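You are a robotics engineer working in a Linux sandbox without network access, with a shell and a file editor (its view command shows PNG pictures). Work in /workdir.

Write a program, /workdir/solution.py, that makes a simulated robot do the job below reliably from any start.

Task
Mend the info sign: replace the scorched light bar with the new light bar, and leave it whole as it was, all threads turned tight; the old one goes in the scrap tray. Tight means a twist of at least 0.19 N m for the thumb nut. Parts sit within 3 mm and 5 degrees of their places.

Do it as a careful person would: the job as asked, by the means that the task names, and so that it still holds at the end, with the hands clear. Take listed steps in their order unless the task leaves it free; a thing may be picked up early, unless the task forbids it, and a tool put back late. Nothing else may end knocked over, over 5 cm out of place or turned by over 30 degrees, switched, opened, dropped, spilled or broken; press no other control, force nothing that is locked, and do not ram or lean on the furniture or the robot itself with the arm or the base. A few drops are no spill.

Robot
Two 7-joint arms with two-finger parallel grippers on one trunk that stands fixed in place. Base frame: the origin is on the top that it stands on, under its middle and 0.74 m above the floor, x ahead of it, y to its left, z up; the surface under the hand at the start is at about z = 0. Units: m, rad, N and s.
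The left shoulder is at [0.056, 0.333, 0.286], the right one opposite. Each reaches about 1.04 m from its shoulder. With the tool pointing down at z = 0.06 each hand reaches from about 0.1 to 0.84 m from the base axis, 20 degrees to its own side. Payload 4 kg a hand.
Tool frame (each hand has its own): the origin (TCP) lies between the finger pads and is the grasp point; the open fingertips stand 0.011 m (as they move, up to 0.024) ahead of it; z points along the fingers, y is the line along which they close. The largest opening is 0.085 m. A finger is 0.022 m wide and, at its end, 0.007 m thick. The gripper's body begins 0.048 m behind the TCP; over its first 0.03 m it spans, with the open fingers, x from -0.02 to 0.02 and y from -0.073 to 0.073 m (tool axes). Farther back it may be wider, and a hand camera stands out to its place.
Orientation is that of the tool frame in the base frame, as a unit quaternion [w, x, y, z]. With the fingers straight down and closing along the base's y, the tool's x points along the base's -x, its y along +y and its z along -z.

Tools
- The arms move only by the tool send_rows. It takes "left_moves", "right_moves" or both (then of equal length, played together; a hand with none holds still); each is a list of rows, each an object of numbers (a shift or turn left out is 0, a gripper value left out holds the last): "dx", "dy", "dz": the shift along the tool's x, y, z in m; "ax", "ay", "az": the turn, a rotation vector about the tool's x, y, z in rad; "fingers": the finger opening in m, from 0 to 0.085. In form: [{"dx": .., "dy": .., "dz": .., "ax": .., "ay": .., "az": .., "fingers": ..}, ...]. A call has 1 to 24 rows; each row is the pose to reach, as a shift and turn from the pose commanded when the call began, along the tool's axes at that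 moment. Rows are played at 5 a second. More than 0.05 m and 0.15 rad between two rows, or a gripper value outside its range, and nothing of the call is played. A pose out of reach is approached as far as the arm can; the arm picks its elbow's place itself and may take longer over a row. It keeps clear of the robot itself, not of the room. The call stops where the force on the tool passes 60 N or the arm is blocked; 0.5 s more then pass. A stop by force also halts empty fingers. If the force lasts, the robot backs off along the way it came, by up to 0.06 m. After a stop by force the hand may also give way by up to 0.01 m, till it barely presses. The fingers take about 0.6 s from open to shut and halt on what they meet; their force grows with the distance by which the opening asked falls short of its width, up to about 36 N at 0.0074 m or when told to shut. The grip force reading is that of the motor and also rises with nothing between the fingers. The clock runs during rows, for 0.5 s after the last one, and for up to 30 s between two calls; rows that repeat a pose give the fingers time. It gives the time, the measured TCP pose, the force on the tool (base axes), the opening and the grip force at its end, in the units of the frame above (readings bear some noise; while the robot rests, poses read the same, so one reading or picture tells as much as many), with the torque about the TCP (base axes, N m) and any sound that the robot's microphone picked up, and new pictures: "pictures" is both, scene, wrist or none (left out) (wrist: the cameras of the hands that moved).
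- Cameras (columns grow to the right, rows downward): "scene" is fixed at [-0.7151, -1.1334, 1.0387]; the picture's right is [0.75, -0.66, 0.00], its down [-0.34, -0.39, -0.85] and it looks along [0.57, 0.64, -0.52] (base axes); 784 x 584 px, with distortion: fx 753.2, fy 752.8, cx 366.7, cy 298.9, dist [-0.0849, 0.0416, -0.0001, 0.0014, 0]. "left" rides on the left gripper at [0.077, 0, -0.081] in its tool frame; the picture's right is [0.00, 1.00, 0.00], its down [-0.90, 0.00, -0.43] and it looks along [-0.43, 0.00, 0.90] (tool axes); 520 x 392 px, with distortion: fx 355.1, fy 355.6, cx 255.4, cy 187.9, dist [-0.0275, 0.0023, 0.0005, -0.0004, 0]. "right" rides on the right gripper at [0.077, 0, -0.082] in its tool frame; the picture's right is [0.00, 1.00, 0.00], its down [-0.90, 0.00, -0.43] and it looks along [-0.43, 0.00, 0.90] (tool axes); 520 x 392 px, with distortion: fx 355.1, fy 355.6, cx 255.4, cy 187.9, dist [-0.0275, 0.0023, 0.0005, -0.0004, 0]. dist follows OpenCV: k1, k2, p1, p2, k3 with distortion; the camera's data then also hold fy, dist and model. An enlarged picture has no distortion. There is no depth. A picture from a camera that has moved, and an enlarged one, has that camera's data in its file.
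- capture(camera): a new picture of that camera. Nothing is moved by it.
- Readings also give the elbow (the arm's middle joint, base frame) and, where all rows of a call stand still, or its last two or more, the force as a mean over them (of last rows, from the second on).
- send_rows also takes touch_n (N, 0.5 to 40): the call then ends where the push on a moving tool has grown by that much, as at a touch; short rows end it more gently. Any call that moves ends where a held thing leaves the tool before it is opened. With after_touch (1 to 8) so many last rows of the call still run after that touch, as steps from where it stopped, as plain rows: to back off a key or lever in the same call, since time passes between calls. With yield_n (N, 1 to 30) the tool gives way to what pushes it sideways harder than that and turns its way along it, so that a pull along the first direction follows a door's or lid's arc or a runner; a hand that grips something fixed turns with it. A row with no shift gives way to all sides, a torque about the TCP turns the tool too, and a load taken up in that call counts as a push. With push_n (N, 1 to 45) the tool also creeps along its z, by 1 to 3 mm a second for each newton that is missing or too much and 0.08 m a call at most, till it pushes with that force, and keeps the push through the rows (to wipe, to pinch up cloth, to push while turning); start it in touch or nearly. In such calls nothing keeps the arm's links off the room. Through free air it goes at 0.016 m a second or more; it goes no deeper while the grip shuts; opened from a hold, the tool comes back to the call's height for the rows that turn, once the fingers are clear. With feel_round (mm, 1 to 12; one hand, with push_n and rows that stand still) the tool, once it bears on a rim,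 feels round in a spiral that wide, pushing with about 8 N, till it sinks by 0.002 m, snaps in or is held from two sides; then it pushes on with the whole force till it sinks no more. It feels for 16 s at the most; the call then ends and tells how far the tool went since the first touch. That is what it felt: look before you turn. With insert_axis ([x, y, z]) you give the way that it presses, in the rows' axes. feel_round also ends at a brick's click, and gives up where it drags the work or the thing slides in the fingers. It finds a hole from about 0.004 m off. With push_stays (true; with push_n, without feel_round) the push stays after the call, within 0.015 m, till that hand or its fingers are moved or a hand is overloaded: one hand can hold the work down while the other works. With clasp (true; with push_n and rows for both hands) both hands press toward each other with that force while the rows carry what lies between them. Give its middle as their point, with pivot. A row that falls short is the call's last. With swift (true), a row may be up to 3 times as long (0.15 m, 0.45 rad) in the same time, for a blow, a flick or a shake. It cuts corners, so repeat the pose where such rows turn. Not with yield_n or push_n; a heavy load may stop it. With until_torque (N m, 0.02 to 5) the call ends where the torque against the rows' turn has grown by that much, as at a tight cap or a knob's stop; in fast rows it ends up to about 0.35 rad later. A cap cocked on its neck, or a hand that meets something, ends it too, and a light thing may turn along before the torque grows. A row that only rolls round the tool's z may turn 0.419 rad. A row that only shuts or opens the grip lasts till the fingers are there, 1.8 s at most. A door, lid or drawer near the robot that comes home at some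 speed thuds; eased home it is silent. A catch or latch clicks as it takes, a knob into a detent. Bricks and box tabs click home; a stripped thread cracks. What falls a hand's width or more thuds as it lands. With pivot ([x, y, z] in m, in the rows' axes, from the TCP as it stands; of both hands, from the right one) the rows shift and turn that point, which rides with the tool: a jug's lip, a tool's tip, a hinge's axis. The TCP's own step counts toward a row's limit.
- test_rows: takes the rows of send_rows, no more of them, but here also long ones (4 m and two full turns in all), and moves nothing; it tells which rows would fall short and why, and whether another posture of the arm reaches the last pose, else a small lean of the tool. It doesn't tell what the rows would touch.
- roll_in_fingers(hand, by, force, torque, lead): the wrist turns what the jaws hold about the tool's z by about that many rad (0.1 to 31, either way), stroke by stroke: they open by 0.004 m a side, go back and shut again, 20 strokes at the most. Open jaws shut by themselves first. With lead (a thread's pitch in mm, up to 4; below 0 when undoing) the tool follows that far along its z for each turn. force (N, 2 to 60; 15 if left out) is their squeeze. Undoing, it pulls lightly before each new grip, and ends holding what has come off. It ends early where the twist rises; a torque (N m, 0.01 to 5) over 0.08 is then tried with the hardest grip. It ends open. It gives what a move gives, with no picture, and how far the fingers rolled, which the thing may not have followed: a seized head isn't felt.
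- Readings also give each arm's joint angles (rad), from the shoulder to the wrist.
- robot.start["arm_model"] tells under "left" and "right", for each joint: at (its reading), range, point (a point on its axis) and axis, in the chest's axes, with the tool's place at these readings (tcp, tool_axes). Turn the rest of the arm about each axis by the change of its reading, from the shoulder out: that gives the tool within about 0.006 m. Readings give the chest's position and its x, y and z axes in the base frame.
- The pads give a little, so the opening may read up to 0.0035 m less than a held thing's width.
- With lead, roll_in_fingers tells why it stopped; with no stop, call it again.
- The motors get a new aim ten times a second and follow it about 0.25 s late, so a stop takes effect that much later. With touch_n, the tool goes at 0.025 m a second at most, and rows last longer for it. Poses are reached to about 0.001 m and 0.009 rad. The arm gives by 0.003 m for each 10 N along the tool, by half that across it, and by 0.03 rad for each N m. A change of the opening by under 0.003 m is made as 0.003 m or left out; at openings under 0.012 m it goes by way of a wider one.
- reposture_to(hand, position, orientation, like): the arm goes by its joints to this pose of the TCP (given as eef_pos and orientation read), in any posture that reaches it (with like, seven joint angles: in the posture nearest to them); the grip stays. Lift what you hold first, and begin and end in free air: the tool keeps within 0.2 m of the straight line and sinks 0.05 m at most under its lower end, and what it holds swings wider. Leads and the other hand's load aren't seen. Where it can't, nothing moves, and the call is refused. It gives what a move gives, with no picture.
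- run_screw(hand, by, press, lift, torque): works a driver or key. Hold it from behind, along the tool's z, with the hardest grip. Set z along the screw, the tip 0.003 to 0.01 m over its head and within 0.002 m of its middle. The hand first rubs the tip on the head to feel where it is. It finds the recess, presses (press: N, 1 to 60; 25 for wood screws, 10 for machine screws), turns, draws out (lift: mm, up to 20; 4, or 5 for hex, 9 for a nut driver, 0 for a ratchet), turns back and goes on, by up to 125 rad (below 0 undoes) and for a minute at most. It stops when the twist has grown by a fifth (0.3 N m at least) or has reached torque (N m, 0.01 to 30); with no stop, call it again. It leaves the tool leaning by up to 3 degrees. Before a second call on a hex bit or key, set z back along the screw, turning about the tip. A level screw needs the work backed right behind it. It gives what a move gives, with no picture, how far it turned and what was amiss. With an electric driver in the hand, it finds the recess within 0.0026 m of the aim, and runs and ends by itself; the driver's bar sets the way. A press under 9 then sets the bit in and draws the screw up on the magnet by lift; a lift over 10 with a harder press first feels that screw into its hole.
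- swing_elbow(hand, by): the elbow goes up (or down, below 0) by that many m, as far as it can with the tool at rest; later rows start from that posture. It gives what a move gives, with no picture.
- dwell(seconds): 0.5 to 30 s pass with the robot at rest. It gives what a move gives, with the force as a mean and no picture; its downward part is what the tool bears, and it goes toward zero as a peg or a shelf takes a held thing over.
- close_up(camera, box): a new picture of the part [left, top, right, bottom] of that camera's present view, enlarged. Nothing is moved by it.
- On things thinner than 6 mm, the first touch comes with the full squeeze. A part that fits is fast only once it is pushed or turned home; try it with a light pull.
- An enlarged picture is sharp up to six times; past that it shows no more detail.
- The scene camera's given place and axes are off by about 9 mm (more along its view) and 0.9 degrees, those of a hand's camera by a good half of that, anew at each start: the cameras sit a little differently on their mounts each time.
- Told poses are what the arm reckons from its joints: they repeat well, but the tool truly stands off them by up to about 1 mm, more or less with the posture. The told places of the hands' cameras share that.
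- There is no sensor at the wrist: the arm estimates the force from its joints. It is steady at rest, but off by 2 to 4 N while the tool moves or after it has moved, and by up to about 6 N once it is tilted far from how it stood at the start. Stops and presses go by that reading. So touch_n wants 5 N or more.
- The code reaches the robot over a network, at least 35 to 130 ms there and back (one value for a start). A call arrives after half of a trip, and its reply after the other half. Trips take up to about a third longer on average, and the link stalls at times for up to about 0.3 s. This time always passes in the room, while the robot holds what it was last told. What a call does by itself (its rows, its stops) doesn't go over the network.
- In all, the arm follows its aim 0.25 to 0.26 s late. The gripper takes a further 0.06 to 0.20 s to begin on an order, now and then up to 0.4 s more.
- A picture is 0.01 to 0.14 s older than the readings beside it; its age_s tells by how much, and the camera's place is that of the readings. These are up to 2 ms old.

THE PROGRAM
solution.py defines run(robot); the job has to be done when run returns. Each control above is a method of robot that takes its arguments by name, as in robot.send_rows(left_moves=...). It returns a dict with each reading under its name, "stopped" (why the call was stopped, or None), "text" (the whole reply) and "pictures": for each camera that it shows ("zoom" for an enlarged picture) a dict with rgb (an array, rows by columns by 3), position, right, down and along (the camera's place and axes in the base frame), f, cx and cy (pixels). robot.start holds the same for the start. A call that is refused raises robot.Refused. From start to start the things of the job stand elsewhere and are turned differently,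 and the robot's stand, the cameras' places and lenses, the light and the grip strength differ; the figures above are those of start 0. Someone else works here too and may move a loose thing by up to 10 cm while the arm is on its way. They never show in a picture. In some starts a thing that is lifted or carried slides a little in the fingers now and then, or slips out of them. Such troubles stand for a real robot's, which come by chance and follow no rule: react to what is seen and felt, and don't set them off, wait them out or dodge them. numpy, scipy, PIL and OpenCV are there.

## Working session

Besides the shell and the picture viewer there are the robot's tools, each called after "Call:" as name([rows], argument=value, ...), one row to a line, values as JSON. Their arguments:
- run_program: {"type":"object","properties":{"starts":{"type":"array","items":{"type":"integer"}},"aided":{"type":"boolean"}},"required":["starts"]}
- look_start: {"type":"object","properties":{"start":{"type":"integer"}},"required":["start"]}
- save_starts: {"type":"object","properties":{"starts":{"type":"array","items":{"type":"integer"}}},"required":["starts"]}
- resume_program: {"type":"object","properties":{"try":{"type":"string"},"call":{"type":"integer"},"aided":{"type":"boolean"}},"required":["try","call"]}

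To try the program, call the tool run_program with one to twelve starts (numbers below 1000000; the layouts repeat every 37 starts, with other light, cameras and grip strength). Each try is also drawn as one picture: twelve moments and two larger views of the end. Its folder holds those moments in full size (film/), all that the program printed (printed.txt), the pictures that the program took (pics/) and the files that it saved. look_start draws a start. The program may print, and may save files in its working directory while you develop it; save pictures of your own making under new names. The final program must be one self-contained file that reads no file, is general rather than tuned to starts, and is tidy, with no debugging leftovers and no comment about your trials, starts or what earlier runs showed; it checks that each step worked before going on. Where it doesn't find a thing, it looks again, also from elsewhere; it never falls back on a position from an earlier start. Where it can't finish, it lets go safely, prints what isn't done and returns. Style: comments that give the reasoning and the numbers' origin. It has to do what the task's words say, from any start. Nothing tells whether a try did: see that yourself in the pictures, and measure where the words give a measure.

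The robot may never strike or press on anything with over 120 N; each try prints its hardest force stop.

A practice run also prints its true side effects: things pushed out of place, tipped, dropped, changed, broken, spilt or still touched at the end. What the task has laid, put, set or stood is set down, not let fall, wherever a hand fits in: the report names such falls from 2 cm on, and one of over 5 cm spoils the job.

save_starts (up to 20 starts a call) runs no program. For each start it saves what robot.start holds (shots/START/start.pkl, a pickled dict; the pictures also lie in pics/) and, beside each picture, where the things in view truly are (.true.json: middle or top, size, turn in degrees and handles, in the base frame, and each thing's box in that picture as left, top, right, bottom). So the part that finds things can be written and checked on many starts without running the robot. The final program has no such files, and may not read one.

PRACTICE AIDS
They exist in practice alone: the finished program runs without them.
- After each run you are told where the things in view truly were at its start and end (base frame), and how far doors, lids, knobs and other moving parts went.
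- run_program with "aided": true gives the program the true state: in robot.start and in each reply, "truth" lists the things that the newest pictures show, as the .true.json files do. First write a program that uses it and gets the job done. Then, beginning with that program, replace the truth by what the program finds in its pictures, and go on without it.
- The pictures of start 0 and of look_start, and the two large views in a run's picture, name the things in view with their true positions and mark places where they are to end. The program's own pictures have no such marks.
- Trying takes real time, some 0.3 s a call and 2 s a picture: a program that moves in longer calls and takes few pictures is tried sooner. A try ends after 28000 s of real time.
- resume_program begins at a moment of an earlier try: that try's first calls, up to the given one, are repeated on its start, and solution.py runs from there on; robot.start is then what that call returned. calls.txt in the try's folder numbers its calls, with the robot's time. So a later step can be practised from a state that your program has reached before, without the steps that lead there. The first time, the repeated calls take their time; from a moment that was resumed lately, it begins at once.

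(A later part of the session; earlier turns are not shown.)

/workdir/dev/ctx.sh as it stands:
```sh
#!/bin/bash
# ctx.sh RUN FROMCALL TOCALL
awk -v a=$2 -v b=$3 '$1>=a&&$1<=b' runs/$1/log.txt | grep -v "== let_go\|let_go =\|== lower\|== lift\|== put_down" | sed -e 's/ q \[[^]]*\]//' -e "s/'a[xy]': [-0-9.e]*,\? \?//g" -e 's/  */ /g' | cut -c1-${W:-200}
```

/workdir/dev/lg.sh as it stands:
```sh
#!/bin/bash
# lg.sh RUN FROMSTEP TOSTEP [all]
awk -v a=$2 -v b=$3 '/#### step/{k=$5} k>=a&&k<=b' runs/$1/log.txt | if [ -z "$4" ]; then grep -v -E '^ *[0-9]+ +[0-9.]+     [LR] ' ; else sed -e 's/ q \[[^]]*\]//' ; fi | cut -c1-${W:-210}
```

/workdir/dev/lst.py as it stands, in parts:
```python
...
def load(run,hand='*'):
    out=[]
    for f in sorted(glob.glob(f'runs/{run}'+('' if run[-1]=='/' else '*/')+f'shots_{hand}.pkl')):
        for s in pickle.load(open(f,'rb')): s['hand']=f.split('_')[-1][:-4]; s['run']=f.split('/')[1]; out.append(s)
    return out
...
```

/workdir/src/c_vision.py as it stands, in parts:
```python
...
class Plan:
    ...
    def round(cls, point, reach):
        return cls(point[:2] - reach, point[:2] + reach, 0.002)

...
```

Call:
run_program(starts=[60,61,63,64,65,66,67,68,69,70,71,72], aided=true)

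```text
start 60: the program ran to its end; ended at 995 s after 453 calls; force stops 0; side effects: none; picture: runs/045_start60/film.png
truly, at the start (base frame, m): sign housing middle [0.358, -0.058, 0.027], turned -66.0 degrees; new light bar middle [0.291, -0.386, 0.008], turned 45.0 degrees; sign face middle [0.358, -0.058, 0.047], turned -66.0 degrees; sign frame middle [0.358, -0.058, 0.047], turned -66.0 degrees; thumb nut middle [0.298, 0.074, 0.053], turned -66.0 degrees; thumb nut middle [0.418, -0.19, 0.053], turned -66.0 degrees; scrap top [0.507, -0.385, 0.004], turned -105.0 degrees; repair leaflet middle [0.628, -0.003, 0.133], turned -92.0 degrees; scrap tray middle [0.507, -0.385, 0.014], turned -105.0 degrees
truly, at the end (base frame, m): sign housing middle [0.356, -0.058, 0.027], turned -65.0 degrees; sign face middle [0.356, -0.059, 0.047], turned -65.0 degrees; sign frame middle [0.356, -0.059, 0.047], turned -65.0 degrees; thumb nut middle [0.295, 0.073, 0.053], turned 93.0 degrees; thumb nut middle [0.416, -0.19, 0.053], turned 129.0 degrees; scorched light bar middle [0.508, -0.386, 0.012], turned -105.0 degrees; scrap top [0.507, -0.385, 0.004], turned -105.0 degrees
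The sign is mended.

start 61: the program ran to its end; ended at 1108 s after 522 calls; force stops 0; side effects: none; picture: runs/045_start61/film.png
truly, at the start (base frame, m): sign housing middle [0.411, 0.208, 0.027], turned -91.0 degrees; new light bar middle [0.093, -0.141, 0.008], turned 71.0 degrees; sign face middle [0.411, 0.208, 0.047], turned -91.0 degrees; sign frame middle [0.411, 0.208, 0.047], turned -91.0 degrees; thumb nut middle [0.414, 0.353, 0.053], turned -91.0 degrees; thumb nut middle [0.408, 0.063, 0.053], turned -91.0 degrees; scrap top [0.369, -0.106, 0.004], turned -81.0 degrees; scrap tray middle [0.369, -0.106, 0.014], turned -81.0 degrees; repair leaflet middle [0.691, 0.086, 0.133], turned -97.0 degrees
truly, at the end (base frame, m): sign housing middle [0.412, 0.208, 0.027], turned -91.0 degrees; sign face middle [0.412, 0.207, 0.047], turned -91.0 degrees; sign frame middle [0.412, 0.208, 0.047], turned -91.0 degrees; thumb nut middle [0.414, 0.353, 0.053], turned -173.0 degrees; thumb nut middle [0.41, 0.063, 0.053], turned 5.0 degrees; scorched light bar middle [0.37, -0.105, 0.012], turned -81.0 degrees; scrap top [0.369, -0.106, 0.004], turned -81.0 degrees
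Setback: the new bar isn't where it was.
Setback: the frame slipped out of the fingers.
The sign is mended.

start 63: the program ran to its end; ended at 972 s after 460 calls; force stops 0; side effects: none; picture: runs/045_start63/film.png
truly, at the start (base frame, m): sign housing middle [0.42, -0.046, 0.027], turned -119.0 degrees; new light bar middle [0.251, -0.373, 0.008], turned 135.0 degrees; sign face middle [0.42, -0.046, 0.047], turned -119.0 degrees; sign frame middle [0.42, -0.046, 0.047], turned -119.0 degrees; thumb nut middle [0.49, 0.081, 0.053], turned -119.0 degrees; thumb nut middle [0.35, -0.173, 0.053], turned -119.0 degrees; scrap top [0.449, -0.463, 0.004], turned -66.0 degrees; scrap tray middle [0.449, -0.463, 0.014], turned -66.0 degrees; repair leaflet middle [0.735, -0.164, 0.133], turned -90.0 degrees
truly, at the end (base frame, m): sign housing middle [0.418, -0.044, 0.027], turned -119.0 degrees; sign face middle [0.418, -0.044, 0.047], turned -119.0 degrees; sign frame middle [0.418, -0.045, 0.047], turned -119.0 degrees; thumb nut middle [0.488, 0.083, 0.053], turned -73.0 degrees; thumb nut middle [0.348, -0.171, 0.053], turned 37.0 degrees; scorched light bar middle [0.45, -0.462, 0.012], turned 114.0 degrees; scrap top [0.449, -0.463, 0.004], turned -66.0 degrees
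The sign is mended.

start 64: the program ran to its end; ended at 1071 s after 499 calls; force stops 0; side effects: none; picture: runs/045_start64/film.png
truly, at the start (base frame, m): sign housing middle [0.283, 0.176, 0.027], turned -110.0 degrees; sign face middle [0.283, 0.176, 0.047], turned -110.0 degrees; sign frame middle [0.283, 0.176, 0.047], turned -110.0 degrees; thumb nut middle [0.333, 0.312, 0.053], turned -110.0 degrees; thumb nut middle [0.233, 0.039, 0.053], turned -110.0 degrees; scrap top [0.443, -0.23, 0.004], turned -87.0 degrees; repair leaflet middle [0.627, 0.061, 0.133], turned -87.0 degrees; scrap tray middle [0.443, -0.23, 0.014], turned -87.0 degrees
truly, at the end (base frame, m): sign housing middle [0.28, 0.177, 0.027], turned -110.0 degrees; sign face middle [0.28, 0.177, 0.047], turned -110.0 degrees; sign frame middle [0.28, 0.178, 0.047], turned -110.0 degrees; thumb nut middle [0.33, 0.313, 0.053], turned -144.0 degrees; thumb nut middle [0.23, 0.041, 0.053], turned 115.0 degrees; scorched light bar middle [0.444, -0.229, 0.012], turned -87.0 degrees
Setback: the fingers didn't close on the thumb nut.
The sign is mended.

start 65: the program ran to its end; ended at 1033 s after 479 calls; force stops 0; side effects: none; picture: runs/045_start65/film.png
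truly, at the start (base frame, m): sign housing middle [0.38, 0.097, 0.027], turned -82.0 degrees; new light bar middle [0.173, -0.151, 0.008], turned 81.0 degrees; sign face middle [0.38, 0.097, 0.047], turned -82.0 degrees; sign frame middle [0.38, 0.097, 0.047], turned -82.0 degrees; thumb nut middle [0.36, 0.241, 0.053], turned -82.0 degrees; thumb nut middle [0.401, -0.047, 0.053], turned -82.0 degrees; scrap top [0.441, -0.258, 0.004], turned 137.0 degrees; repair leaflet middle [0.664, 0.125, 0.133], turned -87.0 degrees; scrap tray middle [0.441, -0.258, 0.014], turned 137.0 degrees
truly, at the end (base frame, m): sign housing middle [0.38, 0.098, 0.027], turned -82.0 degrees; sign face middle [0.38, 0.098, 0.047], turned -82.0 degrees; sign frame middle [0.38, 0.099, 0.047], turned -82.0 degrees; thumb nut middle [0.36, 0.242, 0.053], turned -157.0 degrees; thumb nut middle [0.401, -0.046, 0.053], turned -97.0 degrees; scorched light bar middle [0.442, -0.259, 0.012], turned -44.0 degrees; scrap top [0.441, -0.258, 0.004], turned 137.0 degrees
The sign is mended.

start 66: the program ran to its end; ended at 1062 s after 520 calls; force stops 0; side effects: none; picture: runs/045_start66/film.png
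truly, at the start (base frame, m): sign housing middle [0.266, -0.072, 0.027], turned -134.0 degrees; new light bar middle [0.22, -0.465, 0.008], turned -152.0 degrees; sign face middle [0.266, -0.072, 0.047], turned -134.0 degrees; sign frame middle [0.266, -0.072, 0.047], turned -134.0 degrees; thumb nut middle [0.366, 0.033, 0.053], turned -134.0 degrees; thumb nut middle [0.165, -0.177, 0.053], turned -134.0 degrees; scrap top [0.388, -0.441, 0.004], turned -91.0 degrees; repair leaflet middle [0.671, -0.086, 0.133], turned -92.0 degrees; scrap tray middle [0.388, -0.441, 0.014], turned -91.0 degrees
truly, at the end (base frame, m): sign housing middle [0.265, -0.07, 0.027], turned -134.0 degrees; sign face middle [0.265, -0.071, 0.047], turned -134.0 degrees; sign frame middle [0.265, -0.071, 0.047], turned -134.0 degrees; thumb nut middle [0.366, 0.033, 0.053], turned 92.0 degrees; thumb nut middle [0.164, -0.174, 0.053], turned -150.0 degrees; scorched light bar middle [0.389, -0.441, 0.012], turned 90.0 degrees; scrap top [0.388, -0.441, 0.004], turned -91.0 degrees
Setback: the face slipped out of the fingers.
The sign is mended.

start 67: the program ran to its end; ended at 1105 s after 488 calls; force stops 0; side effects: none; picture: runs/045_start67/film.png
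truly, at the start (base frame, m): sign housing middle [0.368, 0.079, 0.027], turned -68.0 degrees; new light bar middle [0.119, -0.181, 0.008], turned 55.0 degrees; sign face middle [0.368, 0.079, 0.047], turned -68.0 degrees; sign frame middle [0.368, 0.079, 0.047], turned -68.0 degrees; thumb nut middle [0.314, 0.214, 0.053], turned -68.0 degrees; thumb nut middle [0.423, -0.055, 0.053], turned -68.0 degrees; scrap top [0.366, -0.26, 0.004], turned -64.0 degrees; repair leaflet middle [0.636, -0.02, 0.133], turned -88.0 degrees; scrap tray middle [0.366, -0.26, 0.014], turned -64.0 degrees
truly, at the end (base frame, m): sign housing middle [0.369, 0.081, 0.027], turned -67.0 degrees; sign face middle [0.37, 0.081, 0.047], turned -67.0 degrees; sign frame middle [0.37, 0.08, 0.047], turned -67.0 degrees; thumb nut middle [0.314, 0.215, 0.053], turned -54.0 degrees; thumb nut middle [0.425, -0.053, 0.053], turned -39.0 degrees; scorched light bar middle [0.367, -0.259, 0.012], turned -64.0 degrees; scrap top [0.366, -0.26, 0.004], turned -64.0 degrees
The sign is mended.

start 68: the program ran to its end; ended at 1073 s after 499 calls; force stops 0; side effects: none; picture: runs/045_start68/film.png
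truly, at the start (base frame, m): sign housing middle [0.421, 0.156, 0.027], turned -99.0 degrees; new light bar middle [0.224, -0.085, 0.008], turned -26.0 degrees; sign face middle [0.421, 0.156, 0.047], turned -99.0 degrees; sign frame middle [0.421, 0.156, 0.047], turned -99.0 degrees; thumb nut middle [0.444, 0.299, 0.053], turned -99.0 degrees; thumb nut middle [0.397, 0.013, 0.053], turned -99.0 degrees; scrap top [0.415, -0.285, 0.004], turned -88.0 degrees; repair leaflet middle [0.665, 0.008, 0.133], turned -87.0 degrees; scrap tray middle [0.415, -0.285, 0.014], turned -88.0 degrees
truly, at the end (base frame, m): sign housing middle [0.422, 0.155, 0.027], turned -99.0 degrees; sign face middle [0.422, 0.156, 0.047], turned -100.0 degrees; sign frame middle [0.422, 0.156, 0.047], turned -100.0 degrees; thumb nut middle [0.446, 0.298, 0.053], turned -49.0 degrees; thumb nut middle [0.398, 0.012, 0.053], turned -42.0 degrees
Setback: the new bar slipped out of the fingers.
The sign is mended.

start 69: the program ran to its end; ended at 1134 s after 569 calls; force stops 0; side effects: none; picture: runs/045_start69/film.png
truly, at the start (base frame, m): sign housing middle [0.404, 0.067, 0.027], turned -110.0 degrees; new light bar middle [0.147, -0.188, 0.008], turned -175.0 degrees; sign face middle [0.404, 0.067, 0.047], turned -110.0 degrees; sign frame middle [0.404, 0.067, 0.047], turned -110.0 degrees; thumb nut middle [0.453, 0.204, 0.053], turned -110.0 degrees; thumb nut middle [0.355, -0.069, 0.053], turned -110.0 degrees; scrap top [0.428, -0.25, 0.004], turned -1.0 degrees; scrap tray middle [0.428, -0.25, 0.014], turned -1.0 degrees; repair leaflet middle [0.689, -0.011, 0.133], turned -94.0 degrees
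truly, at the end (base frame, m): sign housing middle [0.403, 0.068, 0.027], turned -110.0 degrees; sign face middle [0.403, 0.069, 0.047], turned -110.0 degrees; sign frame middle [0.403, 0.067, 0.047], turned -110.0 degrees; thumb nut middle [0.453, 0.204, 0.053], turned 124.0 degrees; thumb nut middle [0.352, -0.068, 0.053], turned -100.0 degrees; scorched light bar middle [0.429, -0.249, 0.012], turned 179.0 degrees; scrap top [0.428, -0.25, 0.004], turned -1.0 degrees
Setback: the sign wasn't found.
Setback: the face slipped out of the fingers.
Setback: the thumb nut didn't go into its place.
Setback: the thumb nut didn't go into its place.
The sign is mended.

start 70: the program ran to its end; ended at 1052 s after 458 calls; force stops 0; side effects: none; picture: runs/045_start70/film.png
truly, at the start (base frame, m): sign housing middle [0.396, 0.185, 0.027], turned -58.0 degrees; new light bar middle [0.172, -0.252, 0.008], turned -96.0 degrees; sign face middle [0.396, 0.185, 0.047], turned -58.0 degrees; sign frame middle [0.396, 0.185, 0.047], turned -58.0 degrees; thumb nut middle [0.32, 0.308, 0.053], turned -58.0 degrees; thumb nut middle [0.473, 0.062, 0.053], turned -58.0 degrees; scrap top [0.455, -0.167, 0.004], turned 115.0 degrees; repair leaflet middle [0.705, 0.106, 0.133], turned -98.0 degrees; scrap tray middle [0.455, -0.167, 0.014], turned 115.0 degrees
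truly, at the end (base frame, m): sign housing middle [0.396, 0.186, 0.027], turned -58.0 degrees; sign face middle [0.396, 0.186, 0.047], turned -58.0 degrees; sign frame middle [0.396, 0.187, 0.047], turned -58.0 degrees; thumb nut middle [0.319, 0.309, 0.053], turned -57.0 degrees; thumb nut middle [0.473, 0.063, 0.053], turned 149.0 degrees; scorched light bar middle [0.455, -0.167, 0.012], turned -65.0 degrees; scrap top [0.455, -0.167, 0.004], turned 115.0 degrees
Setback: the frame slipped out of the fingers.
The sign is mended.

start 71: the program ran to its end; ended at 1022 s after 479 calls; force stops 0; side effects: none; picture: runs/045_start71/film.png
truly, at the start (base frame, m): sign housing middle [0.306, 0.13, 0.027], turned -154.0 degrees; new light bar middle [0.155, -0.21, 0.008], turned 88.0 degrees; sign face middle [0.306, 0.13, 0.047], turned -154.0 degrees; sign frame middle [0.306, 0.13, 0.047], turned -154.0 degrees; thumb nut middle [0.437, 0.193, 0.053], turned -154.0 degrees; thumb nut middle [0.176, 0.066, 0.053], turned -154.0 degrees; scrap top [0.399, -0.252, 0.004], turned -69.0 degrees; scrap tray middle [0.399, -0.252, 0.014], turned -69.0 degrees; repair leaflet middle [0.7, 0.093, 0.133], turned -100.0 degrees
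truly, at the end (base frame, m): sign housing middle [0.304, 0.132, 0.027], turned -154.0 degrees; sign face middle [0.303, 0.132, 0.047], turned -154.0 degrees; sign frame middle [0.303, 0.132, 0.047], turned -154.0 degrees; thumb nut middle [0.434, 0.196, 0.053], turned 153.0 degrees; thumb nut middle [0.174, 0.067, 0.053], turned -151.0 degrees; scorched light bar middle [0.399, -0.252, 0.012], turned 111.0 degrees; scrap top [0.399, -0.252, 0.004], turned -69.0 degrees
The sign is mended.

start 72: the program ran to its end; ended at 1030 s after 491 calls; force stops 0; side effects: none; picture: runs/045_start72/film.png
truly, at the start (base frame, m): sign housing middle [0.264, 0.072, 0.027], turned -39.0 degrees; new light bar middle [0.234, -0.272, 0.008], turned -86.0 degrees; sign face middle [0.264, 0.072, 0.047], turned -39.0 degrees; sign frame middle [0.264, 0.072, 0.047], turned -39.0 degrees; thumb nut middle [0.15, 0.162, 0.053], turned -39.0 degrees; thumb nut middle [0.377, -0.019, 0.053], turned -39.0 degrees; scrap top [0.413, -0.336, 0.004], turned 49.0 degrees; scrap tray middle [0.413, -0.336, 0.014], turned 49.0 degrees; repair leaflet middle [0.661, 0.095, 0.133], turned -84.0 degrees
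truly, at the end (base frame, m): sign housing middle [0.263, 0.073, 0.027], turned -39.0 degrees; sign face middle [0.263, 0.073, 0.047], turned -39.0 degrees; sign frame middle [0.263, 0.072, 0.047], turned -39.0 degrees; thumb nut middle [0.15, 0.165, 0.053], turned 17.0 degrees; thumb nut middle [0.376, -0.018, 0.053], turned 82.0 degrees; scorched light bar middle [0.413, -0.336, 0.012], turned -131.0 degrees; scrap top [0.413, -0.336, 0.004], turned 49.0 degrees
The sign is mended.
```

```bash
cd /workdir; grep -n TROUBLE runs/045*/log.txt | cut -c1-200; echo; W=200 dev/lg.sh 045_start69 1 1; echo; W=220 dev/lg.sh 045_start69 14 15 | head -90
```

```text
runs/045_start61/log.txt:298: 230  559.3 TROUBLE the new bar isn't where it was
runs/045_start61/log.txt:467: 350  754.2 TROUBLE the frame slipped out of the fingers
runs/045_start64/log.txt:548: 415  879.3 TROUBLE the fingers didn't close on the thumb nut
runs/045_start66/log.txt:402: 305  645.3 TROUBLE the face slipped out of the fingers
runs/045_start68/log.txt:308: 237  566.0 TROUBLE the new bar slipped out of the fingers
runs/045_start69/log.txt:18:  22   48.9 TROUBLE the sign wasn't found
runs/045_start69/log.txt:388: 306  677.5 TROUBLE the face slipped out of the fingers
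runs/045_start69/log.txt:516: 395  820.1 TROUBLE the thumb nut didn't go into its place
runs/045_start69/log.txt:567: 427  855.1 TROUBLE the thumb nut didn't go into its place
runs/045_start70/log.txt:202: 165  480.0 TROUBLE the frame slipped out of the fingers

   0    0.0 #### step 1 cpu 0
   0    0.0 == get_bearings
  22   48.9 likeliest (410.7 74.1 0.9 | 0.13 0.44 -109.41) s0.69 n2252
  22   48.9 TROUBLE the sign wasn't found
  22   48.9 == get_bearings
  43   99.2 likeliest (399.3 73.5 -6.3 | -0.06 0.67 -109.37) s0.74 n2189
  43   99.2 likeliest (601.0 -7.7 -0.1 | -0.02 0.06 -93.72) s0.76 n586
  43   99.2 == calibrate right 
  57  145.4 calibrate 3 (403.9 68.7 -6.3 | -0.04 0.18 -109.35) s0.96 n1733 mount [1.24 0.38 3.26 0.05 0.83 0.21] TRUE [404.  67.] z0 y-110.0 t0
  57  145.4 calibrate 6 (403.7 68.5 -0.2 | -0.05 0.05 -109.55) s0.96 n3173 mount [ 1.86  2.79 -2.11  0.02  0.74  0.38] TRUE [404.  67.] z0 y-110.0 t0
  57  145.4 == calibrate left 
  73  190.2 calibrate 3 (404.3 68.4 -0.7 | -0.04 0.07 -109.50) s0.96 n1736 mount [ -0.38   3.58 -11.15  -0.63   0.64   0.33] TRUE [404.  67.] z0 y-110.0 t0
  73  190.2 calibrate 6 (404.3 68.3 -0.4 | 0.01 0.05 -109.69) s0.97 n3114 mount [ -0.01   4.09 -11.61  -0.57   0.58   0.49] TRUE [404.  67.] z0 y-110.0 t0
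  73  190.2 == identify scrap tray  
  73  190.2 guesses (429.6 -248.3 -0.1 | -0.01 0.00 -1.40) s1.00 n511 (304.7 -247.1 -0.0 | -0.00 0.00 -0.01) s0.40 n436 (492.7 -315.4 -0.0 | 0.00 0.01 88.67) s0.35 n481 (561.0 -251.9 -0.0 | 0.00 0.01 
  80  212.3 close scrap tray (428.9 -248.5 -0.1 | -0.01 0.01 -1.21) d [-0.72 -0.15 -0.04  0.    0.01  0.19] s1.00 n248 fits 1 TRUE [ 428. -250.] z0 y-1.0 t0
  80  212.3 == identify new bar  
  80  212.3 guesses (145.5 -187.2 -1.6 | 0.04 0.14 4.73) s0.98 n345 bare(937.6 484.4 5.1 | -0.04 -0.28 90.33) s0.93 n98 bare(938.1 -487.7 5.2 | -0.04 0.52 89.59) s0.93 n98 bare(936.3 -390.2 6.6 | -0.0
  90  242.8 close new bar (146.5 -186.7 -0.9 | 0.12 0.00 4.63) d [ 1.1   0.41  0.75  0.08 -0.13 -0.1 ] s1.00 n258 fits 3 TRUE [ 147. -188.] z0 y-175.0 t0
  90  242.8 recognise_bar (146.5 -186.7 -0.9 | 0.12 0.00 4.63) tilt 0 z-axis [ 0. -0.  1.] s1.00 n258 TRUE [ 147. -188.] z0 y-175.0 t0

 374  776.4 #### step 14 cpu 32
 374  776.4 == screw_on thumb nut
 374  776.4 == plan_strokes thumb nut
 374  776.4    plan_strokes = left 0.1697 4.1697
 374  776.4 == start_thread left thumb nut  
 374  776.4 == choose thumb nut    
 374  776.4    choose = 0.168 left (-0.0 -0.0 33.5 | 0.00 -0.00 90.00) (355.5 -66.5 44.2 | 0.00 -0.01 160.13)
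 374  776.4 == close_in left thumb nut 
 377  786.9 measure thumb nut (220.0 -70.3 0.0 | -0.00 -0.00 135.19) d [-0.12  0.61  0.01 -0.   -0.    0.  ] s1.00 n55 fits 1 TRUE [221. -71.] z0 y-90.0 t0
 379  788.1 measure thumb nut (220.3 -70.1 0.0 | 0.00 -0.00 135.19) d [-0.06 -0.38  0.01  0.   -0.   -0.  ] s1.00 n55 fits 1 TRUE [221. -71.] z0 y-90.0 t0
 382  792.5 == lift left thumb nut
 383  793.7 == lower left  sign
 386  796.1 check_hold thumb nut (356.2 -65.5 88.7 | 0.15 0.03 148.58) d [ 0.42 -1.24 -0.08  0.   -0.    0.  ] s0.97 n31 fits 1 TRUE [356. -67.] z88 y-76.0 t0
 386  796.1 measure sign (404.4 69.8 -0.3 | -0.01 0.02 -109.88) d [ 0.23 -0.32 -0.33 -0.01  0.02 -0.  ] s0.93 n160 fits 1 TRUE [404.  68.] z0 y-110.0 t0
 388  797.8 check_hold thumb nut (354.8 -66.0 66.0 | 0.15 0.03 149.09) d [-0.17  0.04 -0.08  0.   -0.    0.  ] s1.00 n28 fits 1 TRUE [355. -68.] z65 y-76.0 t0
 388  797.8 measure sign (404.3 69.7 -0.5 | -0.02 0.01 -109.88) d [ 0.11 -0.09 -0.48 -0.02  0.01 -0.  ] s0.93 n143 fits 1 TRUE [404.  68.] z0 y-110.0 t0
 393  802.2    lower = 0.0079
 393  802.2 == ease_in left 
 395  820.1 TROUBLE the thumb nut didn't go into its place
 395  820.1 == park_load left
 395  820.1 == put_down left 
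 395  820.1 == lower left  
 398  822.5 check_hold thumb nut (219.5 -70.6 85.9 | 0.30 0.12 135.04) d [-0.57  0.51 -0.04 -0.   -0.   -0.  ] s0.93 n28 fits 1 TRUE [219. -72.] z84 y-90.0 t4
 400  826.1 check_hold thumb nut (219.4 -68.8 10.5 | 0.02 -0.26 135.15) d [ 1.05  0.17 -0.03  0.    0.    0.  ] s0.97 n33 fits 1 TRUE [220. -70.] z9 y-90.0 t3
 401  828.2    lower = 0.0018
 401  828.2 == let_go left 
 407  832.5    let_go =  
 407  832.5 measure thumb nut (219.4 -70.6 0.0 | -0.00 0.00 135.15) d [-0.73  1.08  0.   -0.    0.    0.  ] s1.00 n110 fits 1 TRUE [220. -71.] z0 y-90.0 t0
 407  832.5 == screw_on thumb nut
 407  832.5 == plan_strokes thumb nut
 407  832.5    plan_strokes = left 0.1686 4.1686
 407  832.5 == start_thread left thumb nut  
 407  832.5 == choose thumb nut    
 407  832.5    choose = 0.1567 left (-0.0 -0.0 33.5 | 0.00 -0.00 90.00) (355.0 -66.7 44.5 | -0.01 -0.02 160.12)
 407  832.5 == close_in left thumb nut 
 409  833.5 measure thumb nut (219.2 -70.8 0.0 | -0.00 0.00 135.15) d [-0.04  0.28  0.01 -0.    0.   -0.  ] s1.00 n55 fits 1 TRUE [220. -71.] z0 y-90.0 t0
 411  834.6 measure thumb nut (219.4 -70.2 0.0 | -0.00 0.00 135.15) d [ 0.33 -0.6   0.01 -0.    0.    0.  ] s1.00 n55 fits 1 TRUE [220. -71.] z0 y-90.0 t0
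 414  839.1 == lift left thumb nut
 415  840.4 == lower left  sign
 418  842.9 check_hold thumb nut (355.1 -64.5 89.8 | 0.09 -0.34 148.68) d [ 1.3  -1.26 -0.08  0.    0.    0.  ] s0.97 n32 fits 1 TRUE [355. -67.] z88 y-76.0 t1
 418  842.9 measure sign (402.3 70.5 -0.5 | 0.14 0.00 -110.38) d [-0.06 -2.14 -0.52  0.14  0.   -0.5 ] s0.85 n122 fits 1 TRUE [402.  69.] z0 y-111.0 t0
 420  844.5 check_hold thumb nut (351.2 -66.2 64.6 | 0.07 0.33 148.68) d [-0.29  0.21 -0.05 -0.   -0.    0.  ] s1.00 n29 fits 1 TRUE [351. -68.] z63 y-76.0 t1
 420  844.5 measure sign (402.8 70.3 -0.4 | 0.03 0.00 -110.54) d [ 0.04  0.55 -0.45  0.03  0.   -0.16] s0.92 n137 fits 1 TRUE [402.  69.] z0 y-111.0 t0
 425  848.9    lower = 0.0107
 425  848.9 == ease_in left 
 427  855.1 TROUBLE the thumb nut didn't go into its place
 427  855.1 == park_load left
 427  855.1 == put_down left 
 427  855.1 == lower left  
 430  857.4 check_hold thumb nut (219.0 -69.9 85.4 | 0.19 0.17 135.04) d [ 0.42  0.77 -0.03 -0.   -0.    0.  ] s0.91 n32 fits 1 TRUE [219. -72.] z83 y-90.0 t4
 432  861.0 check_hold thumb nut (220.6 -70.2 11.6 | 0.15 0.06 135.04) d [-0.2  -0.46 -0.04  0.   -0.    0.  ] s0.97 n29 fits 1 TRUE [220. -72.] z9 y-90.0 t4
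 433  863.2    lower = 0.002
 433  863.2 == let_go left 
 439  867.3    let_go =  
 439  867.3 measure thumb nut (219.7 -71.6 0.0 | -0.00 0.00 135.04) d [-0.46  1.75  0.   -0.    0.   -0.  ] s1.00 n110 fits 1 TRUE [220. -72.] z0 y-90.0 t0
 439  867.3 == screw_on thumb nut
 439  867.3 == plan_strokes thumb nut
 439  867.3    plan_strokes = left 0.1649 4.1649
 439  867.3 == start_thread left thumb nut  
 439  867.3 == choose thumb nut    
 439  867.3    choose = 0.1563 left (-0.0 -0.0 33.5 | 0.00 -0.00 90.00) (351.9 -65.5 44.5 | -0.00 0.03 159.46)
 439  867.3 == close_in left thumb nut 
 441  868.2 measure thumb nut (219.4 -71.8 0.0 | -0.00 0.00 135.04) d [ 0.14  0.35  0.01 -0.    0.    0.  ] s1.00 n55 fits 1 TRUE [220. -72.] z0 y-90.0 t0
 443  869.3 measure thumb nut (219.9 -71.5 0.0 | -0.00 0.00 135.04) d [-0.2  -0.55  0.02 -0.    0.    0.  ] s1.00 n55 fits 1 TRUE [220. -72.] z0 y-90.0 t0
 446  873.6 == lift left thumb nut
 447  874.9 == lower left  sign
 450  877.5 check_hold thumb nut (351.5 -64.6 88.8 | -0.15 -0.06 148.68) d [ 0.98 -0.54 -0.02  0.    0.    0.  ] s0.96 n27 fits 1 TRUE [352. -65.] z89 y-76.0 t0
 450  877.5 measure sign (402.7 68.0 -0.4 | -0.05 0.04 -110.45) d [ 2.13  0.73 -0.42 -0.05  0.04  0.09] s0.93 n117 fits 1 TRUE [402.  68.] z0 y-111.0 t0
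 452  879.2 check_hold thumb nut (351.9 -67.7 65.8 | -0.05 -0.12 148.68) d [ 0.02  0.05 -0.08  0.    0.   -0.  ] s1.00 n27 fits 1 TRUE [352. -68.] z66 y-76.0 t0
 452  879.2 measure sign (402.4 68.0 -0.4 | -0.04 0.02 -110.41) d [ 0.09 -0.31 -0.42 -0.04  0.02  0.04] s0.94 n142 fits 1 TRUE [402.  68.] z0 y-111.0 t0
 457  883.9    lower = 0.0067
 457  883.9 == ease_in left 
 459  891.3 == is_loose left
 461  893.0    is_loose = 0.0
 481  969.8 == twist_borne left thumb nut 
 495  982.7    twist_borne = 0.5775
 495  982.7 == let_go left 
 501  986.7    let_go =  
 501  986.7 measure sign (402.9 68.3 0.0 | 0.13 0.04 -110.31) d [-0.44  0.32  0.03  0.13  0.04  0.1 ] s0.87 n358 fits 1 TRUE [403.  68.] z0 y-110.0 t0
 501  986.7 #### step 15 cpu 34
 501  986.7 == screw_on thumb nut
 501  986.7 == plan_strokes thumb nut
 501  986.7    plan_strokes = left 0.7905 4.7905
 501  986.7 == start_thread left thumb nut  
 501  986.7 == choose thumb nut    
 501  986.7    choose = 0.1425 left (0.0 0.0 33.5 | 0.00 -0.00 -90.00) (453.1 204.3 45.1 | -0.04 0.13 159.69)
 501  986.7 == close_in left thumb nut 
 505  997.1 measure thumb nut (461.2 310.4 -0.0 | -0.00 0.00 -179.89) d [-0.72 -0.54 -0.01 -0.    0.   -0.  ] s1.00 n55 fits 1 TRUE [461. 309.] z0 y-40.0 t0
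 507  998.2 measure thumb nut (460.9 309.6 -0.0 | -0.00 0.00 -179.89) d [ 0.36  0.75 -0.03 -0.    0.    0.  ] s1.00 n55 fits 1 TRUE [461. 309.] z0 y-40.0 t0
 510 1002.5 == lift left thumb nut
```

View /workdir/runs/045_start68/film.png

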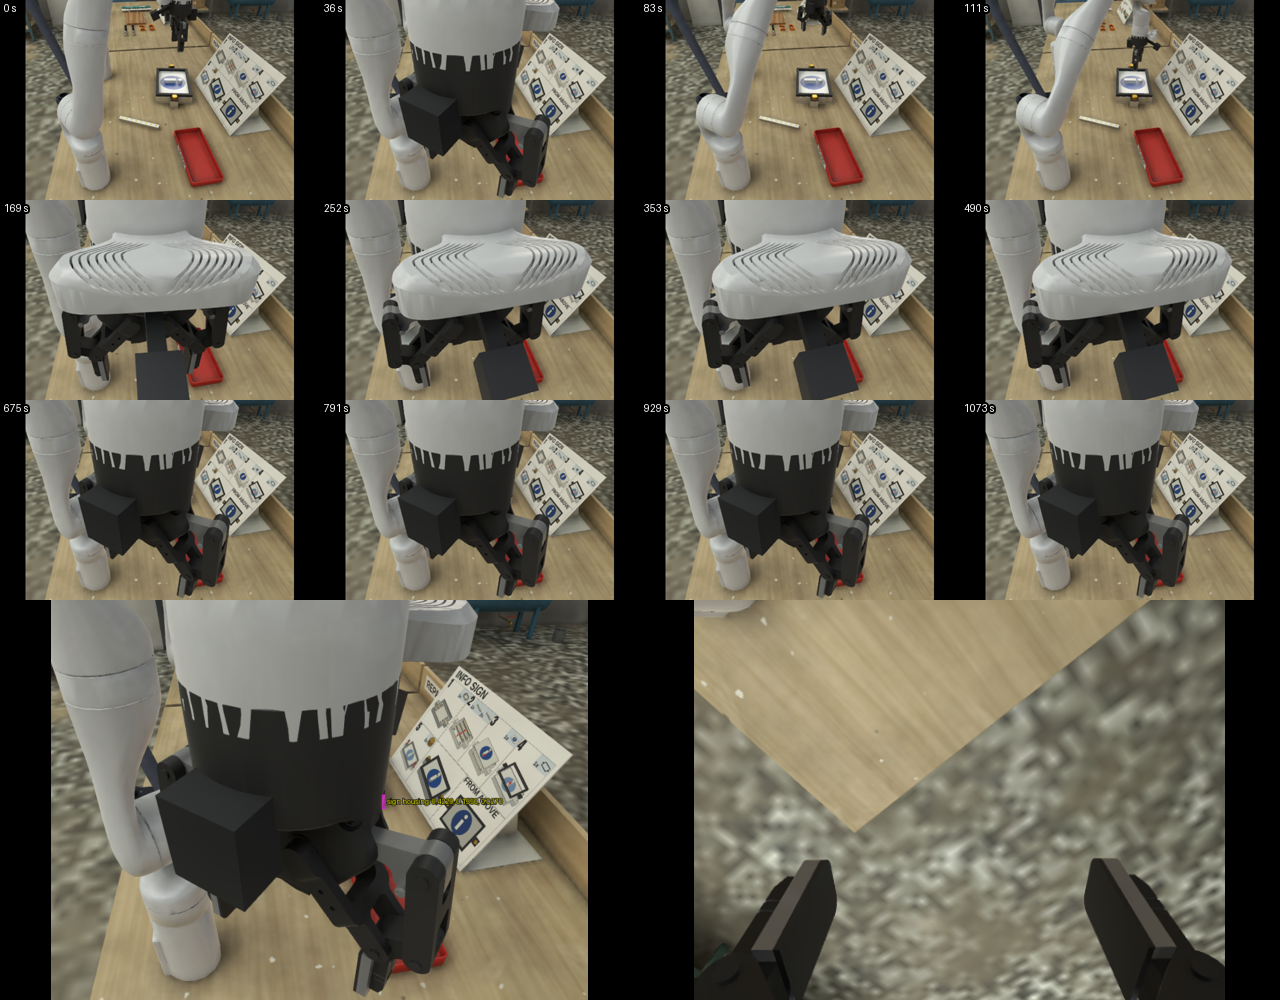

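```bash
cd /workdir && python - <<'E'
import pickle,numpy as np
for s in range(37):
    st=pickle.load(open(f'shots/{s}/start.pkl','rb')); p=np.array(st['pictures']['scene']['position'])
    d=min(np.linalg.norm(p-[0.2,sd*0.62,z]) for sd in(1,-1) for z in np.linspace(0.45,0.8,8))
    print(s,np.round(p,2),round(d,2),end=' | ' if s%3<2 else '\n')
E
echo; W=260 dev/ctx.sh 045_start69 386 395;echo; W=260 dev/ctx.sh 045_start69 420 427; echo; W=260 dev/ctx.sh 045_start69 452 461; echo; W=230 dev/ctx.sh 045_start64 404 432; grep -n "scorched bar" runs/045_start68/log.txt | tail -3 | cut -c1-200
```

```text
0 [-0.72 -1.13  1.04] 1.08 | 1 [-0.28  0.34  0.79] 0.56 | 2 [-0.34  0.53  1.04] 0.59
3 [-0.07 -0.21  1.02] 0.54 | 4 [-0.21  0.31  0.73] 0.51 | 5 [-0.26 -0.26  0.9 ] 0.59
6 [-0.11  0.45  0.63] 0.35 | 7 [-0.14  0.38  0.9 ] 0.43 | 8 [ 0.23 -0.9   0.91] 0.3
9 [ 0.19 -0.04  1.08] 0.65 | 10 [-0.11  0.2   0.84] 0.52 | 11 [ 1.13 -0.31  0.88] 0.99
12 [-0.2  -1.49  1.2 ] 1.04 | 13 [ 0.25 -0.63  0.8 ] 0.06 | 14 [-0.13  0.31  0.84] 0.46
15 [ 0.08 -1.07  0.68] 0.46 | 16 [ 0.   -0.14  1.02] 0.57 | 17 [-0.47  0.57  0.83] 0.67
18 [0.02 0.32 0.77] 0.35 | 19 [-0.13  0.28  0.8 ] 0.47 | 20 [-0.26  1.26  1.12] 0.85
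21 [-0.09  0.27  0.78] 0.46 | 22 [-0.02  0.34  0.76] 0.36 | 23 [-0.45  0.87  1.2 ] 0.8
24 [0.09 0.75 0.74] 0.17 | 25 [0.01 0.29 0.87] 0.38 | 26 [-0.08  0.33  0.78] 0.4
27 [-0.03  0.08  1.12] 0.67 | 28 [-0.11  0.9   0.94] 0.44 | 29 [-0.14  0.19  0.85] 0.55
30 [ 0.06 -0.11  1.06] 0.59 | 31 [0.01 0.44 0.89] 0.28 | 32 [0.16 0.7  0.68] 0.09
33 [0.23 0.8  0.6 ] 0.18 | 34 [-0.1   0.45  0.87] 0.35 | 35 [-0.14  0.34  0.9 ] 0.45
36 [-0.27 -0.85  1.45] 0.84 | 
 386 796.1 check_hold thumb nut (356.2 -65.5 88.7 | 0.15 0.03 148.58) d [ 0.42 -1.24 -0.08 0. -0. 0. ] s0.97 n31 fits 1 TRUE [356. -67.] z88 y-76.0 t0
 386 796.1 measure sign (404.4 69.8 -0.3 | -0.01 0.02 -109.88) d [ 0.23 -0.32 -0.33 -0.01 0.02 -0. ] s0.93 n160 fits 1 TRUE [404. 68.] z0 y-110.0 t0
 387 797.8 L send 1x{'dx': -0.0015, 'dy': -0.0003, 'dz': 0.0231, 'az': -0.0057} {'touch_n': 8} -> (355.4 -67.0 99.6 | -0.01 -0.26 -120.92) F [ 0.3 -0.3 1. ] Tz 0.07 w 0.024 
 388 797.8 check_hold thumb nut (354.8 -66.0 66.0 | 0.15 0.03 149.09) d [-0.17 0.04 -0.08 0. -0. 0. ] s1.00 n28 fits 1 TRUE [355. -68.] z65 y-76.0 t0
 388 797.8 measure sign (404.3 69.7 -0.5 | -0.02 0.01 -109.88) d [ 0.11 -0.09 -0.48 -0.02 0.01 -0. ] s0.93 n143 fits 1 TRUE [404. 68.] z0 y-110.0 t0
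 389 798.7 L send 1x{'dx': -0.0006, 'dy': 0.0006, 'dz': 0.0046, 'az': 0.0033} -> (356.4 -68.7 95.3 | -0.36 0.07 -120.92) F [-0.1 0. 0.6] Tz 0.03 w 0.024 
 390 799.4 L send 1x{'dx': 0.0003, 'dy': -0.0011, 'dz': 0.0023, 'az': 0.0033} -> (354.7 -67.8 92.7 | 0.27 0.24 -120.92) F [0.3 0.2 0.2] Tz 0.05 w 0.024 
 391 800.2 L send 1x{'dx': 0.0004, 'dy': 0.0008, 'dz': 0.0017, 'az': 0.0033} -> (355.5 -67.8 91.2 | -0.01 -0.26 -121.43) F [-0.6 0.2 0. ] Tz -0.03 w 0.024 
 392 800.9 L send 1x{'dy': 0.0001, 'dz': 0.0022, 'az': -0.0057} -> (355.4 -67.7 88.4 | -0.36 0.07 -121.08) F [ 0.2 -0.4 0.3] Tz -0.05 w 0.024 
 393 802.2 L send 13x{'dy': 0.0002, 'dz': 0.0254} {'touch_n': 6} -> (355.0 -67.5 85.9 | -0.61 0.08 -121.08) F [0.6 0. 1.4] Tz -0.02 w 0.024 STOP stopped in row 3 (left hand): the force on the tool changed by as much as was asked; the commanded pose now li 
 393 802.2 lower = 0.0079
 393 802.2 == ease_in left 
 394 803.3 L send 3x{} {'push_n': 5} -> (355.0 -67.4 85.9 | -0.47 -0.13 -121.08) F [-0.4 1.9 3.9] Tz -0.04 w 0.024 
 395 820.1 L send 3x{} {'push_n': 5, 'feel_round': 3} -> (351.2 -64.9 85.6 | 0.96 -1.08 -120.25) F [ 1.8 -0.5 5.1] Tz -0.13 w 0.024 TEXT ['the left tool went since the first touch: [-0.0039, 0.0025, -0.0003]']
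 395 820.1 TROUBLE the thumb nut didn't go into its place
 395 820.1 == park_load left

 420 844.5 check_hold thumb nut (351.2 -66.2 64.6 | 0.07 0.33 148.68) d [-0.29 0.21 -0.05 -0. -0. 0. ] s1.00 n29 fits 1 TRUE [351. -68.] z63 y-76.0 t1
 420 844.5 measure sign (402.8 70.3 -0.4 | 0.03 0.00 -110.54) d [ 0.04 0.55 -0.45 0.03 0. -0.16] s0.92 n137 fits 1 TRUE [402. 69.] z0 y-111.0 t0
 421 845.4 L send 1x{'dx': 0.0009, 'dy': 0.0003, 'dz': 0.003, 'az': 0.0087} -> (352.5 -66.5 95.4 | 0.24 -0.27 -121.75) F [-0.2 -0.7 0.5] Tz 0.05 w 0.024 
 422 846.2 L send 1x{'dx': -0.0001, 'dy': -0.0001, 'dz': 0.002, 'az': 0.0015} -> (352.5 -66.6 94.1 | -0.10 0.06 -122.26) F [0.2 0.3 1.6] Tz 0.02 w 0.024 
 423 846.9 L send 1x{'dx': -0.0001, 'dy': -0.0001, 'dz': 0.0027, 'az': -0.0074} -> (352.2 -66.8 90.7 | 0.24 -0.27 -121.85) F [0.2 0.2 0.6] Tz 0.01 w 0.024 
 424 847.7 L send 1x{'dx': 0.0003, 'dz': 0.0013, 'az': -0.0002} -> (352.4 -66.7 89.2 | 0.19 -0.37 -121.85) F [ 0.8 -0.5 0.7] Tz 0.05 w 0.024 
 425 848.9 L send 13x{'dx': 0.0002, 'dy': -0.0001, 'dz': 0.0258} {'touch_n': 6} -> (352.4 -66.7 89.1 | 0.14 -0.21 -121.85) F [0. 0.3 1.9] Tz -0.04 w 0.024 STOP stopped in row 3 (left hand): the force on the tool changed by as much as was asked; the commanded p
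 425 848.9 lower = 0.0107
 425 848.9 == ease_in left 
 426 850.1 L send 3x{} {'push_n': 5} -> (351.9 -66.5 88.7 | 0.19 -0.37 -121.85) F [-0.9 0.9 5.2] Tz -0.03 w 0.024 
 427 855.1 L send 3x{} {'push_n': 5, 'feel_round': 3} -> (351.4 -66.3 86.4 | 0.19 -0.37 -121.85) F [-0.6 -0.5 1.4] Tz 0.02 w 0.024 STOP stopped in row 3 (left hand): it sank and bears again, or is held from two sides; the commanded pose is now th TEXT ['the le
 427 855.1 TROUBLE the thumb nut didn't go into its place
 427 855.1 == park_load left

 452 879.2 check_hold thumb nut (351.9 -67.7 65.8 | -0.05 -0.12 148.68) d [ 0.02 0.05 -0.08 0. 0. -0. ] s1.00 n27 fits 1 TRUE [352. -68.] z66 y-76.0 t0
 452 879.2 measure sign (402.4 68.0 -0.4 | -0.04 0.02 -110.41) d [ 0.09 -0.31 -0.42 -0.04 0.02 0.04] s0.94 n142 fits 1 TRUE [402. 68.] z0 y-111.0 t0
 453 880.2 L send 1x{'dx': -0.0002, 'dz': 0.0043, 'az': -0.0015} -> (352.2 -68.7 95.5 | 0.29 -0.42 -121.33) F [ 1.5 -0.4 0.1] Tz -0.03 w 0.024 
 454 881.0 L send 1x{'dx': 0.0001, 'dy': -0.0001, 'dz': 0.0024, 'az': -0.0015} -> (352.3 -68.7 93.3 | -0.10 0.06 -121.33) F [-0.8 0.3 1.5] Tz 0.06 w 0.024 
 455 881.7 L send 1x{'dy': -0.0001, 'dz': 0.0022, 'az': -0.0015} -> (352.1 -68.5 90.7 | -0.10 0.06 -121.33) F [0.4 0. 0.5] Tz 0.03 w 0.024 
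 456 882.5 L send 1x{'dy': 0.0001, 'dz': 0.0016, 'az': -0.0015} -> (352.1 -68.4 89.7 | 0.24 -0.27 -120.77) F [ 0.3 -0.7 1.1] Tz 0.11 w 0.024 
 457 883.9 L send 14x{'dx': 0.0001, 'dy': -0.0001, 'dz': 0.0266} {'touch_n': 6} -> (351.7 -67.9 84.8 | 0.24 -0.27 -120.77) F [ 0.6 -0.7 1.1] Tz 0.09 w 0.024 STOP stopped in row 4 (left hand): the force on the tool changed by as much as was asked; the commanded
 457 883.9 lower = 0.0067
 457 883.9 == ease_in left 
 458 890.4 L send 10x{'az': 4.0} {'push_n': 6} -> (351.2 -68.3 84.1 | -0.08 0.35 9.87) F [-2.9 2.7 6.9] Tz 0.03 w 0.024 
 459 891.3 L repo -> (351.2 -68.2 84.1 | -0.20 0.36 9.87) F [ 0.3 -0.5 0.4] Tz 0.0 w 0.024 
 459 891.3 == is_loose left
 460 892.2 L send 2x{'dz': -0.0025} -> (351.2 -68.2 84.1 | -0.20 0.36 9.87) F [ 1.3 -2.3 -8.1] Tz 0.0 w 0.024 
 461 893.0 L send 1x{'dz': 0.0025} -> (351.2 -68.2 84.1 | -0.20 0.36 9.87) F [ 0.3 -0.2 -1.3] Tz -0.01 w 0.024 
 461 893.0 is_loose = 0.0

 404 852.6 measure sign (278.9 177.1 -0.4 | 0.06 -0.03 -110.25) d [ 0.46 -0.99 -0.4 0.06 -0.03 -0.27] s0.91 n356 fits 1 TRUE [280. 177.] z0 y-110.0 t0
 404 852.6 #### step 15 cpu 23
 404 852.6 == screw_on thumb nut
 404 852.6 == plan_strokes thumb nut
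 404 852.6 plan_strokes = left 1.0376 5.0376
 404 852.6 == start_thread left thumb nut 
 404 852.6 == choose thumb nut 
 404 852.6 choose = 0.5221 left (0.0 -0.0 33.5 | 0.00 -0.00 180.00) (329.1 313.2 44.5 | 0.06 -0.03 -110.25)
 404 852.6 == close_in left thumb nut 
 405 855.0 R swin {'by': 0.3} -> (229.3 40.4 178.5 | -0.05 0.36 -51.44) F [ 2.7 1. -0.3] Tz -0.18 w 0.0851 TEXT ['right hand out of reach, approached as far as the arm can: row 1']
 406 858.5 R repo -> (450.7 -332.0 313.8 | 0.60 -1.16 -129.95) F [ 1.3 1.5 -0.8] Tz -0.1 w 0.0851 
 407 862.0 R repo -> (200.1 -620.4 449.6 | -0.08 -0.14 152.71) F [ 3.2 -0.2 -1.7] Tz -0.15 w 0.0851 
 408 867.7 L repo -> (387.7 591.3 297.5 | -1.92 -0.01 -145.92) F [ 0.6 0.1 -0.2] Tz 0.19 w 0.0847 
 409 873.4 L repo -> (499.4 430.5 133.6 | 0.08 -0.24 90.16) F [-0.7 0.8 -0.2] Tz 0.21 w 0.0847 
 410 873.4 measure thumb nut (499.6 431.0 0.0 | -0.00 0.00 -89.88) d [-0.37 0.09 0.01 -0. 0. 0. ] s1.00 n55 fits 1 TRUE [500. 430.] z0 y41.0 t0
 411 874.5 L send 2x{'dx': -0.0003, 'dy': -0.0003, 'dz': 0.0651, 'az': 0.0008} -> (499.7 431.4 68.1 | -0.08 0.24 90.16) F [0. 0.5 0. ] Tz 0.23 w 0.0847 
 412 874.5 measure thumb nut (497.8 432.1 -0.0 | -0.00 0.00 -89.88) d [-1.07 -1.76 -0.04 -0. 0. -0. ] s1.00 n55 fits 1 TRUE [496. 435.] z0 y41.0 t0
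 413 876.1 L send 1x{'fingers': 0.037} -> (499.4 431.2 68.2 | -0.08 0.24 90.16) F [-0.3 0.4 -0.1] Tz 0.19 w 0.0372 
 414 878.1 L send 1x{'dx': -0.0011, 'dy': 0.0016, 'dz': 0.0347, 'az': 0.0008} {'touch_n': 8} -> (498.2 431.7 33.4 | -0.08 0.24 90.16) F [0.6 0.3 0. ] Tz 0.15 w 0.0372 
 415 879.3 L send 1x{'fingers': 0.0} -> (498.3 431.7 33.5 | -0.00 -0.16 90.16) F [ 1.2 -0.8 -0.4] Tz 0.11 w 0.0 
 415 879.3 TROUBLE the fingers didn't close on the thumb nut
 416 880.5 L send 1x{'fingers': 0.008} -> (498.3 431.8 33.5 | -0.00 -0.16 90.16) F [ 1.2 -0.9 -0.4] Tz 0.11 w 0.008 
 417 881.5 L send 2x{'dx': -0.0002, 'dz': -0.0755} -> (498.1 432.2 109.7 | -0.08 -0.24 90.16) F [ 0.5 -1.2 0.3] Tz 0.23 w 0.008 
 418 882.9 L send 1x{'fingers': 0.085} -> (497.8 432.0 109.2 | -0.00 -0.16 90.16) F [-1.2 -0.1 -0.7] Tz 0.02 w 0.0851 
 418 882.9 == find thumb nut
 419 886.1 L repo -> (387.3 356.1 360.3 | 0.14 0.08 34.30) F [ 0.1 -0.3 -1.3] Tz 0.23 w 0.0851 
 421 890.1 L repo -> (487.6 298.1 360.0 | 0.16 0.01 85.38) F [-0.7 0.9 -0.2] Tz 0.14 w 0.0851 
 423 897.5 L repo -> (565.0 548.3 359.8 | -0.06 -0.10 -120.25) F [-0.2 -0.9 -0.4] Tz 0.27 w 0.0851 
 424 897.5 == identify thumb nut 
 424 897.5 guesses (460.6 479.6 0.8 | -0.00 -0.00 0.00) s1.00 n165 (724.1 263.2 2.9 | -0.00 0.00 0.00) s0.37 n158 (556.7 238.6 9.8 | -0.00 -0.00 -0.00) s0.33 n165 (596.0 197.3 -2.6 | 0.00 0.00 -0.00) s0.30 n88
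 425 905.3 L repo -> (413.4 512.0 200.2 | -0.22 -0.07 -34.55) F [-0.6 -0.1 0.3] Tz 0.14 w 0.0851 
 427 911.6 L repo -> (508.1 512.0 199.8 | -0.03 -0.11 -145.56) F [ 0.1 -1.5 0.1] Tz 0.09 w 0.0851 
 429 914.0 L repo -> (514.2 479.6 100.9 | -0.17 -19.63 179.65) F [-1.5 -0.2 0. ] Tz 0.13 w 0.0851 
 431 918.3 L repo -> (441.5 530.1 101.4 | 0.08 -19.57 -69.32) F [-0.5 0. -1. ] Tz 0.04 w 0.0851 
 432 918.3 top_brightness 1.00 [-0. 0. 1.]
 432 918.3 top_brightness 0.70 [ 0. -0. -1.]
 432 918.3 recognise_nut (460.7 480.4 -0.0 | -0.00 -0.00 0.00) tilt 0 z-axis [-0. 0. 1.] s1.00 n110 TRUE [461. 480.] z0 y35.0 t0
 432 918.3 == screw_on thumb nut
 432 918.3 == plan_strokes thumb nut
 432 918.3 plan_strokes = left 1.0376 5.0376
 432 918.3 == start_thread left thumb nut 
 432 918.3 == choose thumb nut 
 432 918.3 choose = 0.5141 left (-0.0 -0.0 33.5 | 0.00 -0.00 90.00) (329.1 313.2 44.5 | -0.03 -0.06 -20.25)
 432 918.3 == close_in left thumb nut 
268: 209  526.3 check_hold scorched bar (415.1 -286.6 85.4 | -0.18 -0.04 -88.02) d [ 0.02 -0.01  0.29  0.   -0.05  0.08] s0.97 n72 fits 1 TRUE [ 415. -286.] z85 y-88.0 t0
271: 211  529.9 check_hold scorched bar (415.5 -286.0 16.0 | 0.22 -0.33 -87.55) d [-0.08  0.23  0.13  0.   -0.21 -0.02] s0.99 n78 fits 1 TRUE [ 415. -285.] z15 y-88.0 t0
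281: 218  537.3 measure scorched bar (415.8 -285.8 4.2 | -0.00 0.02 -87.50) d [ 0.23 -0.19  0.19  0.    0.02 -0.11] s0.97 n276 fits 1 TRUE [ 416. -285.] z4 y-88.0 t0
```

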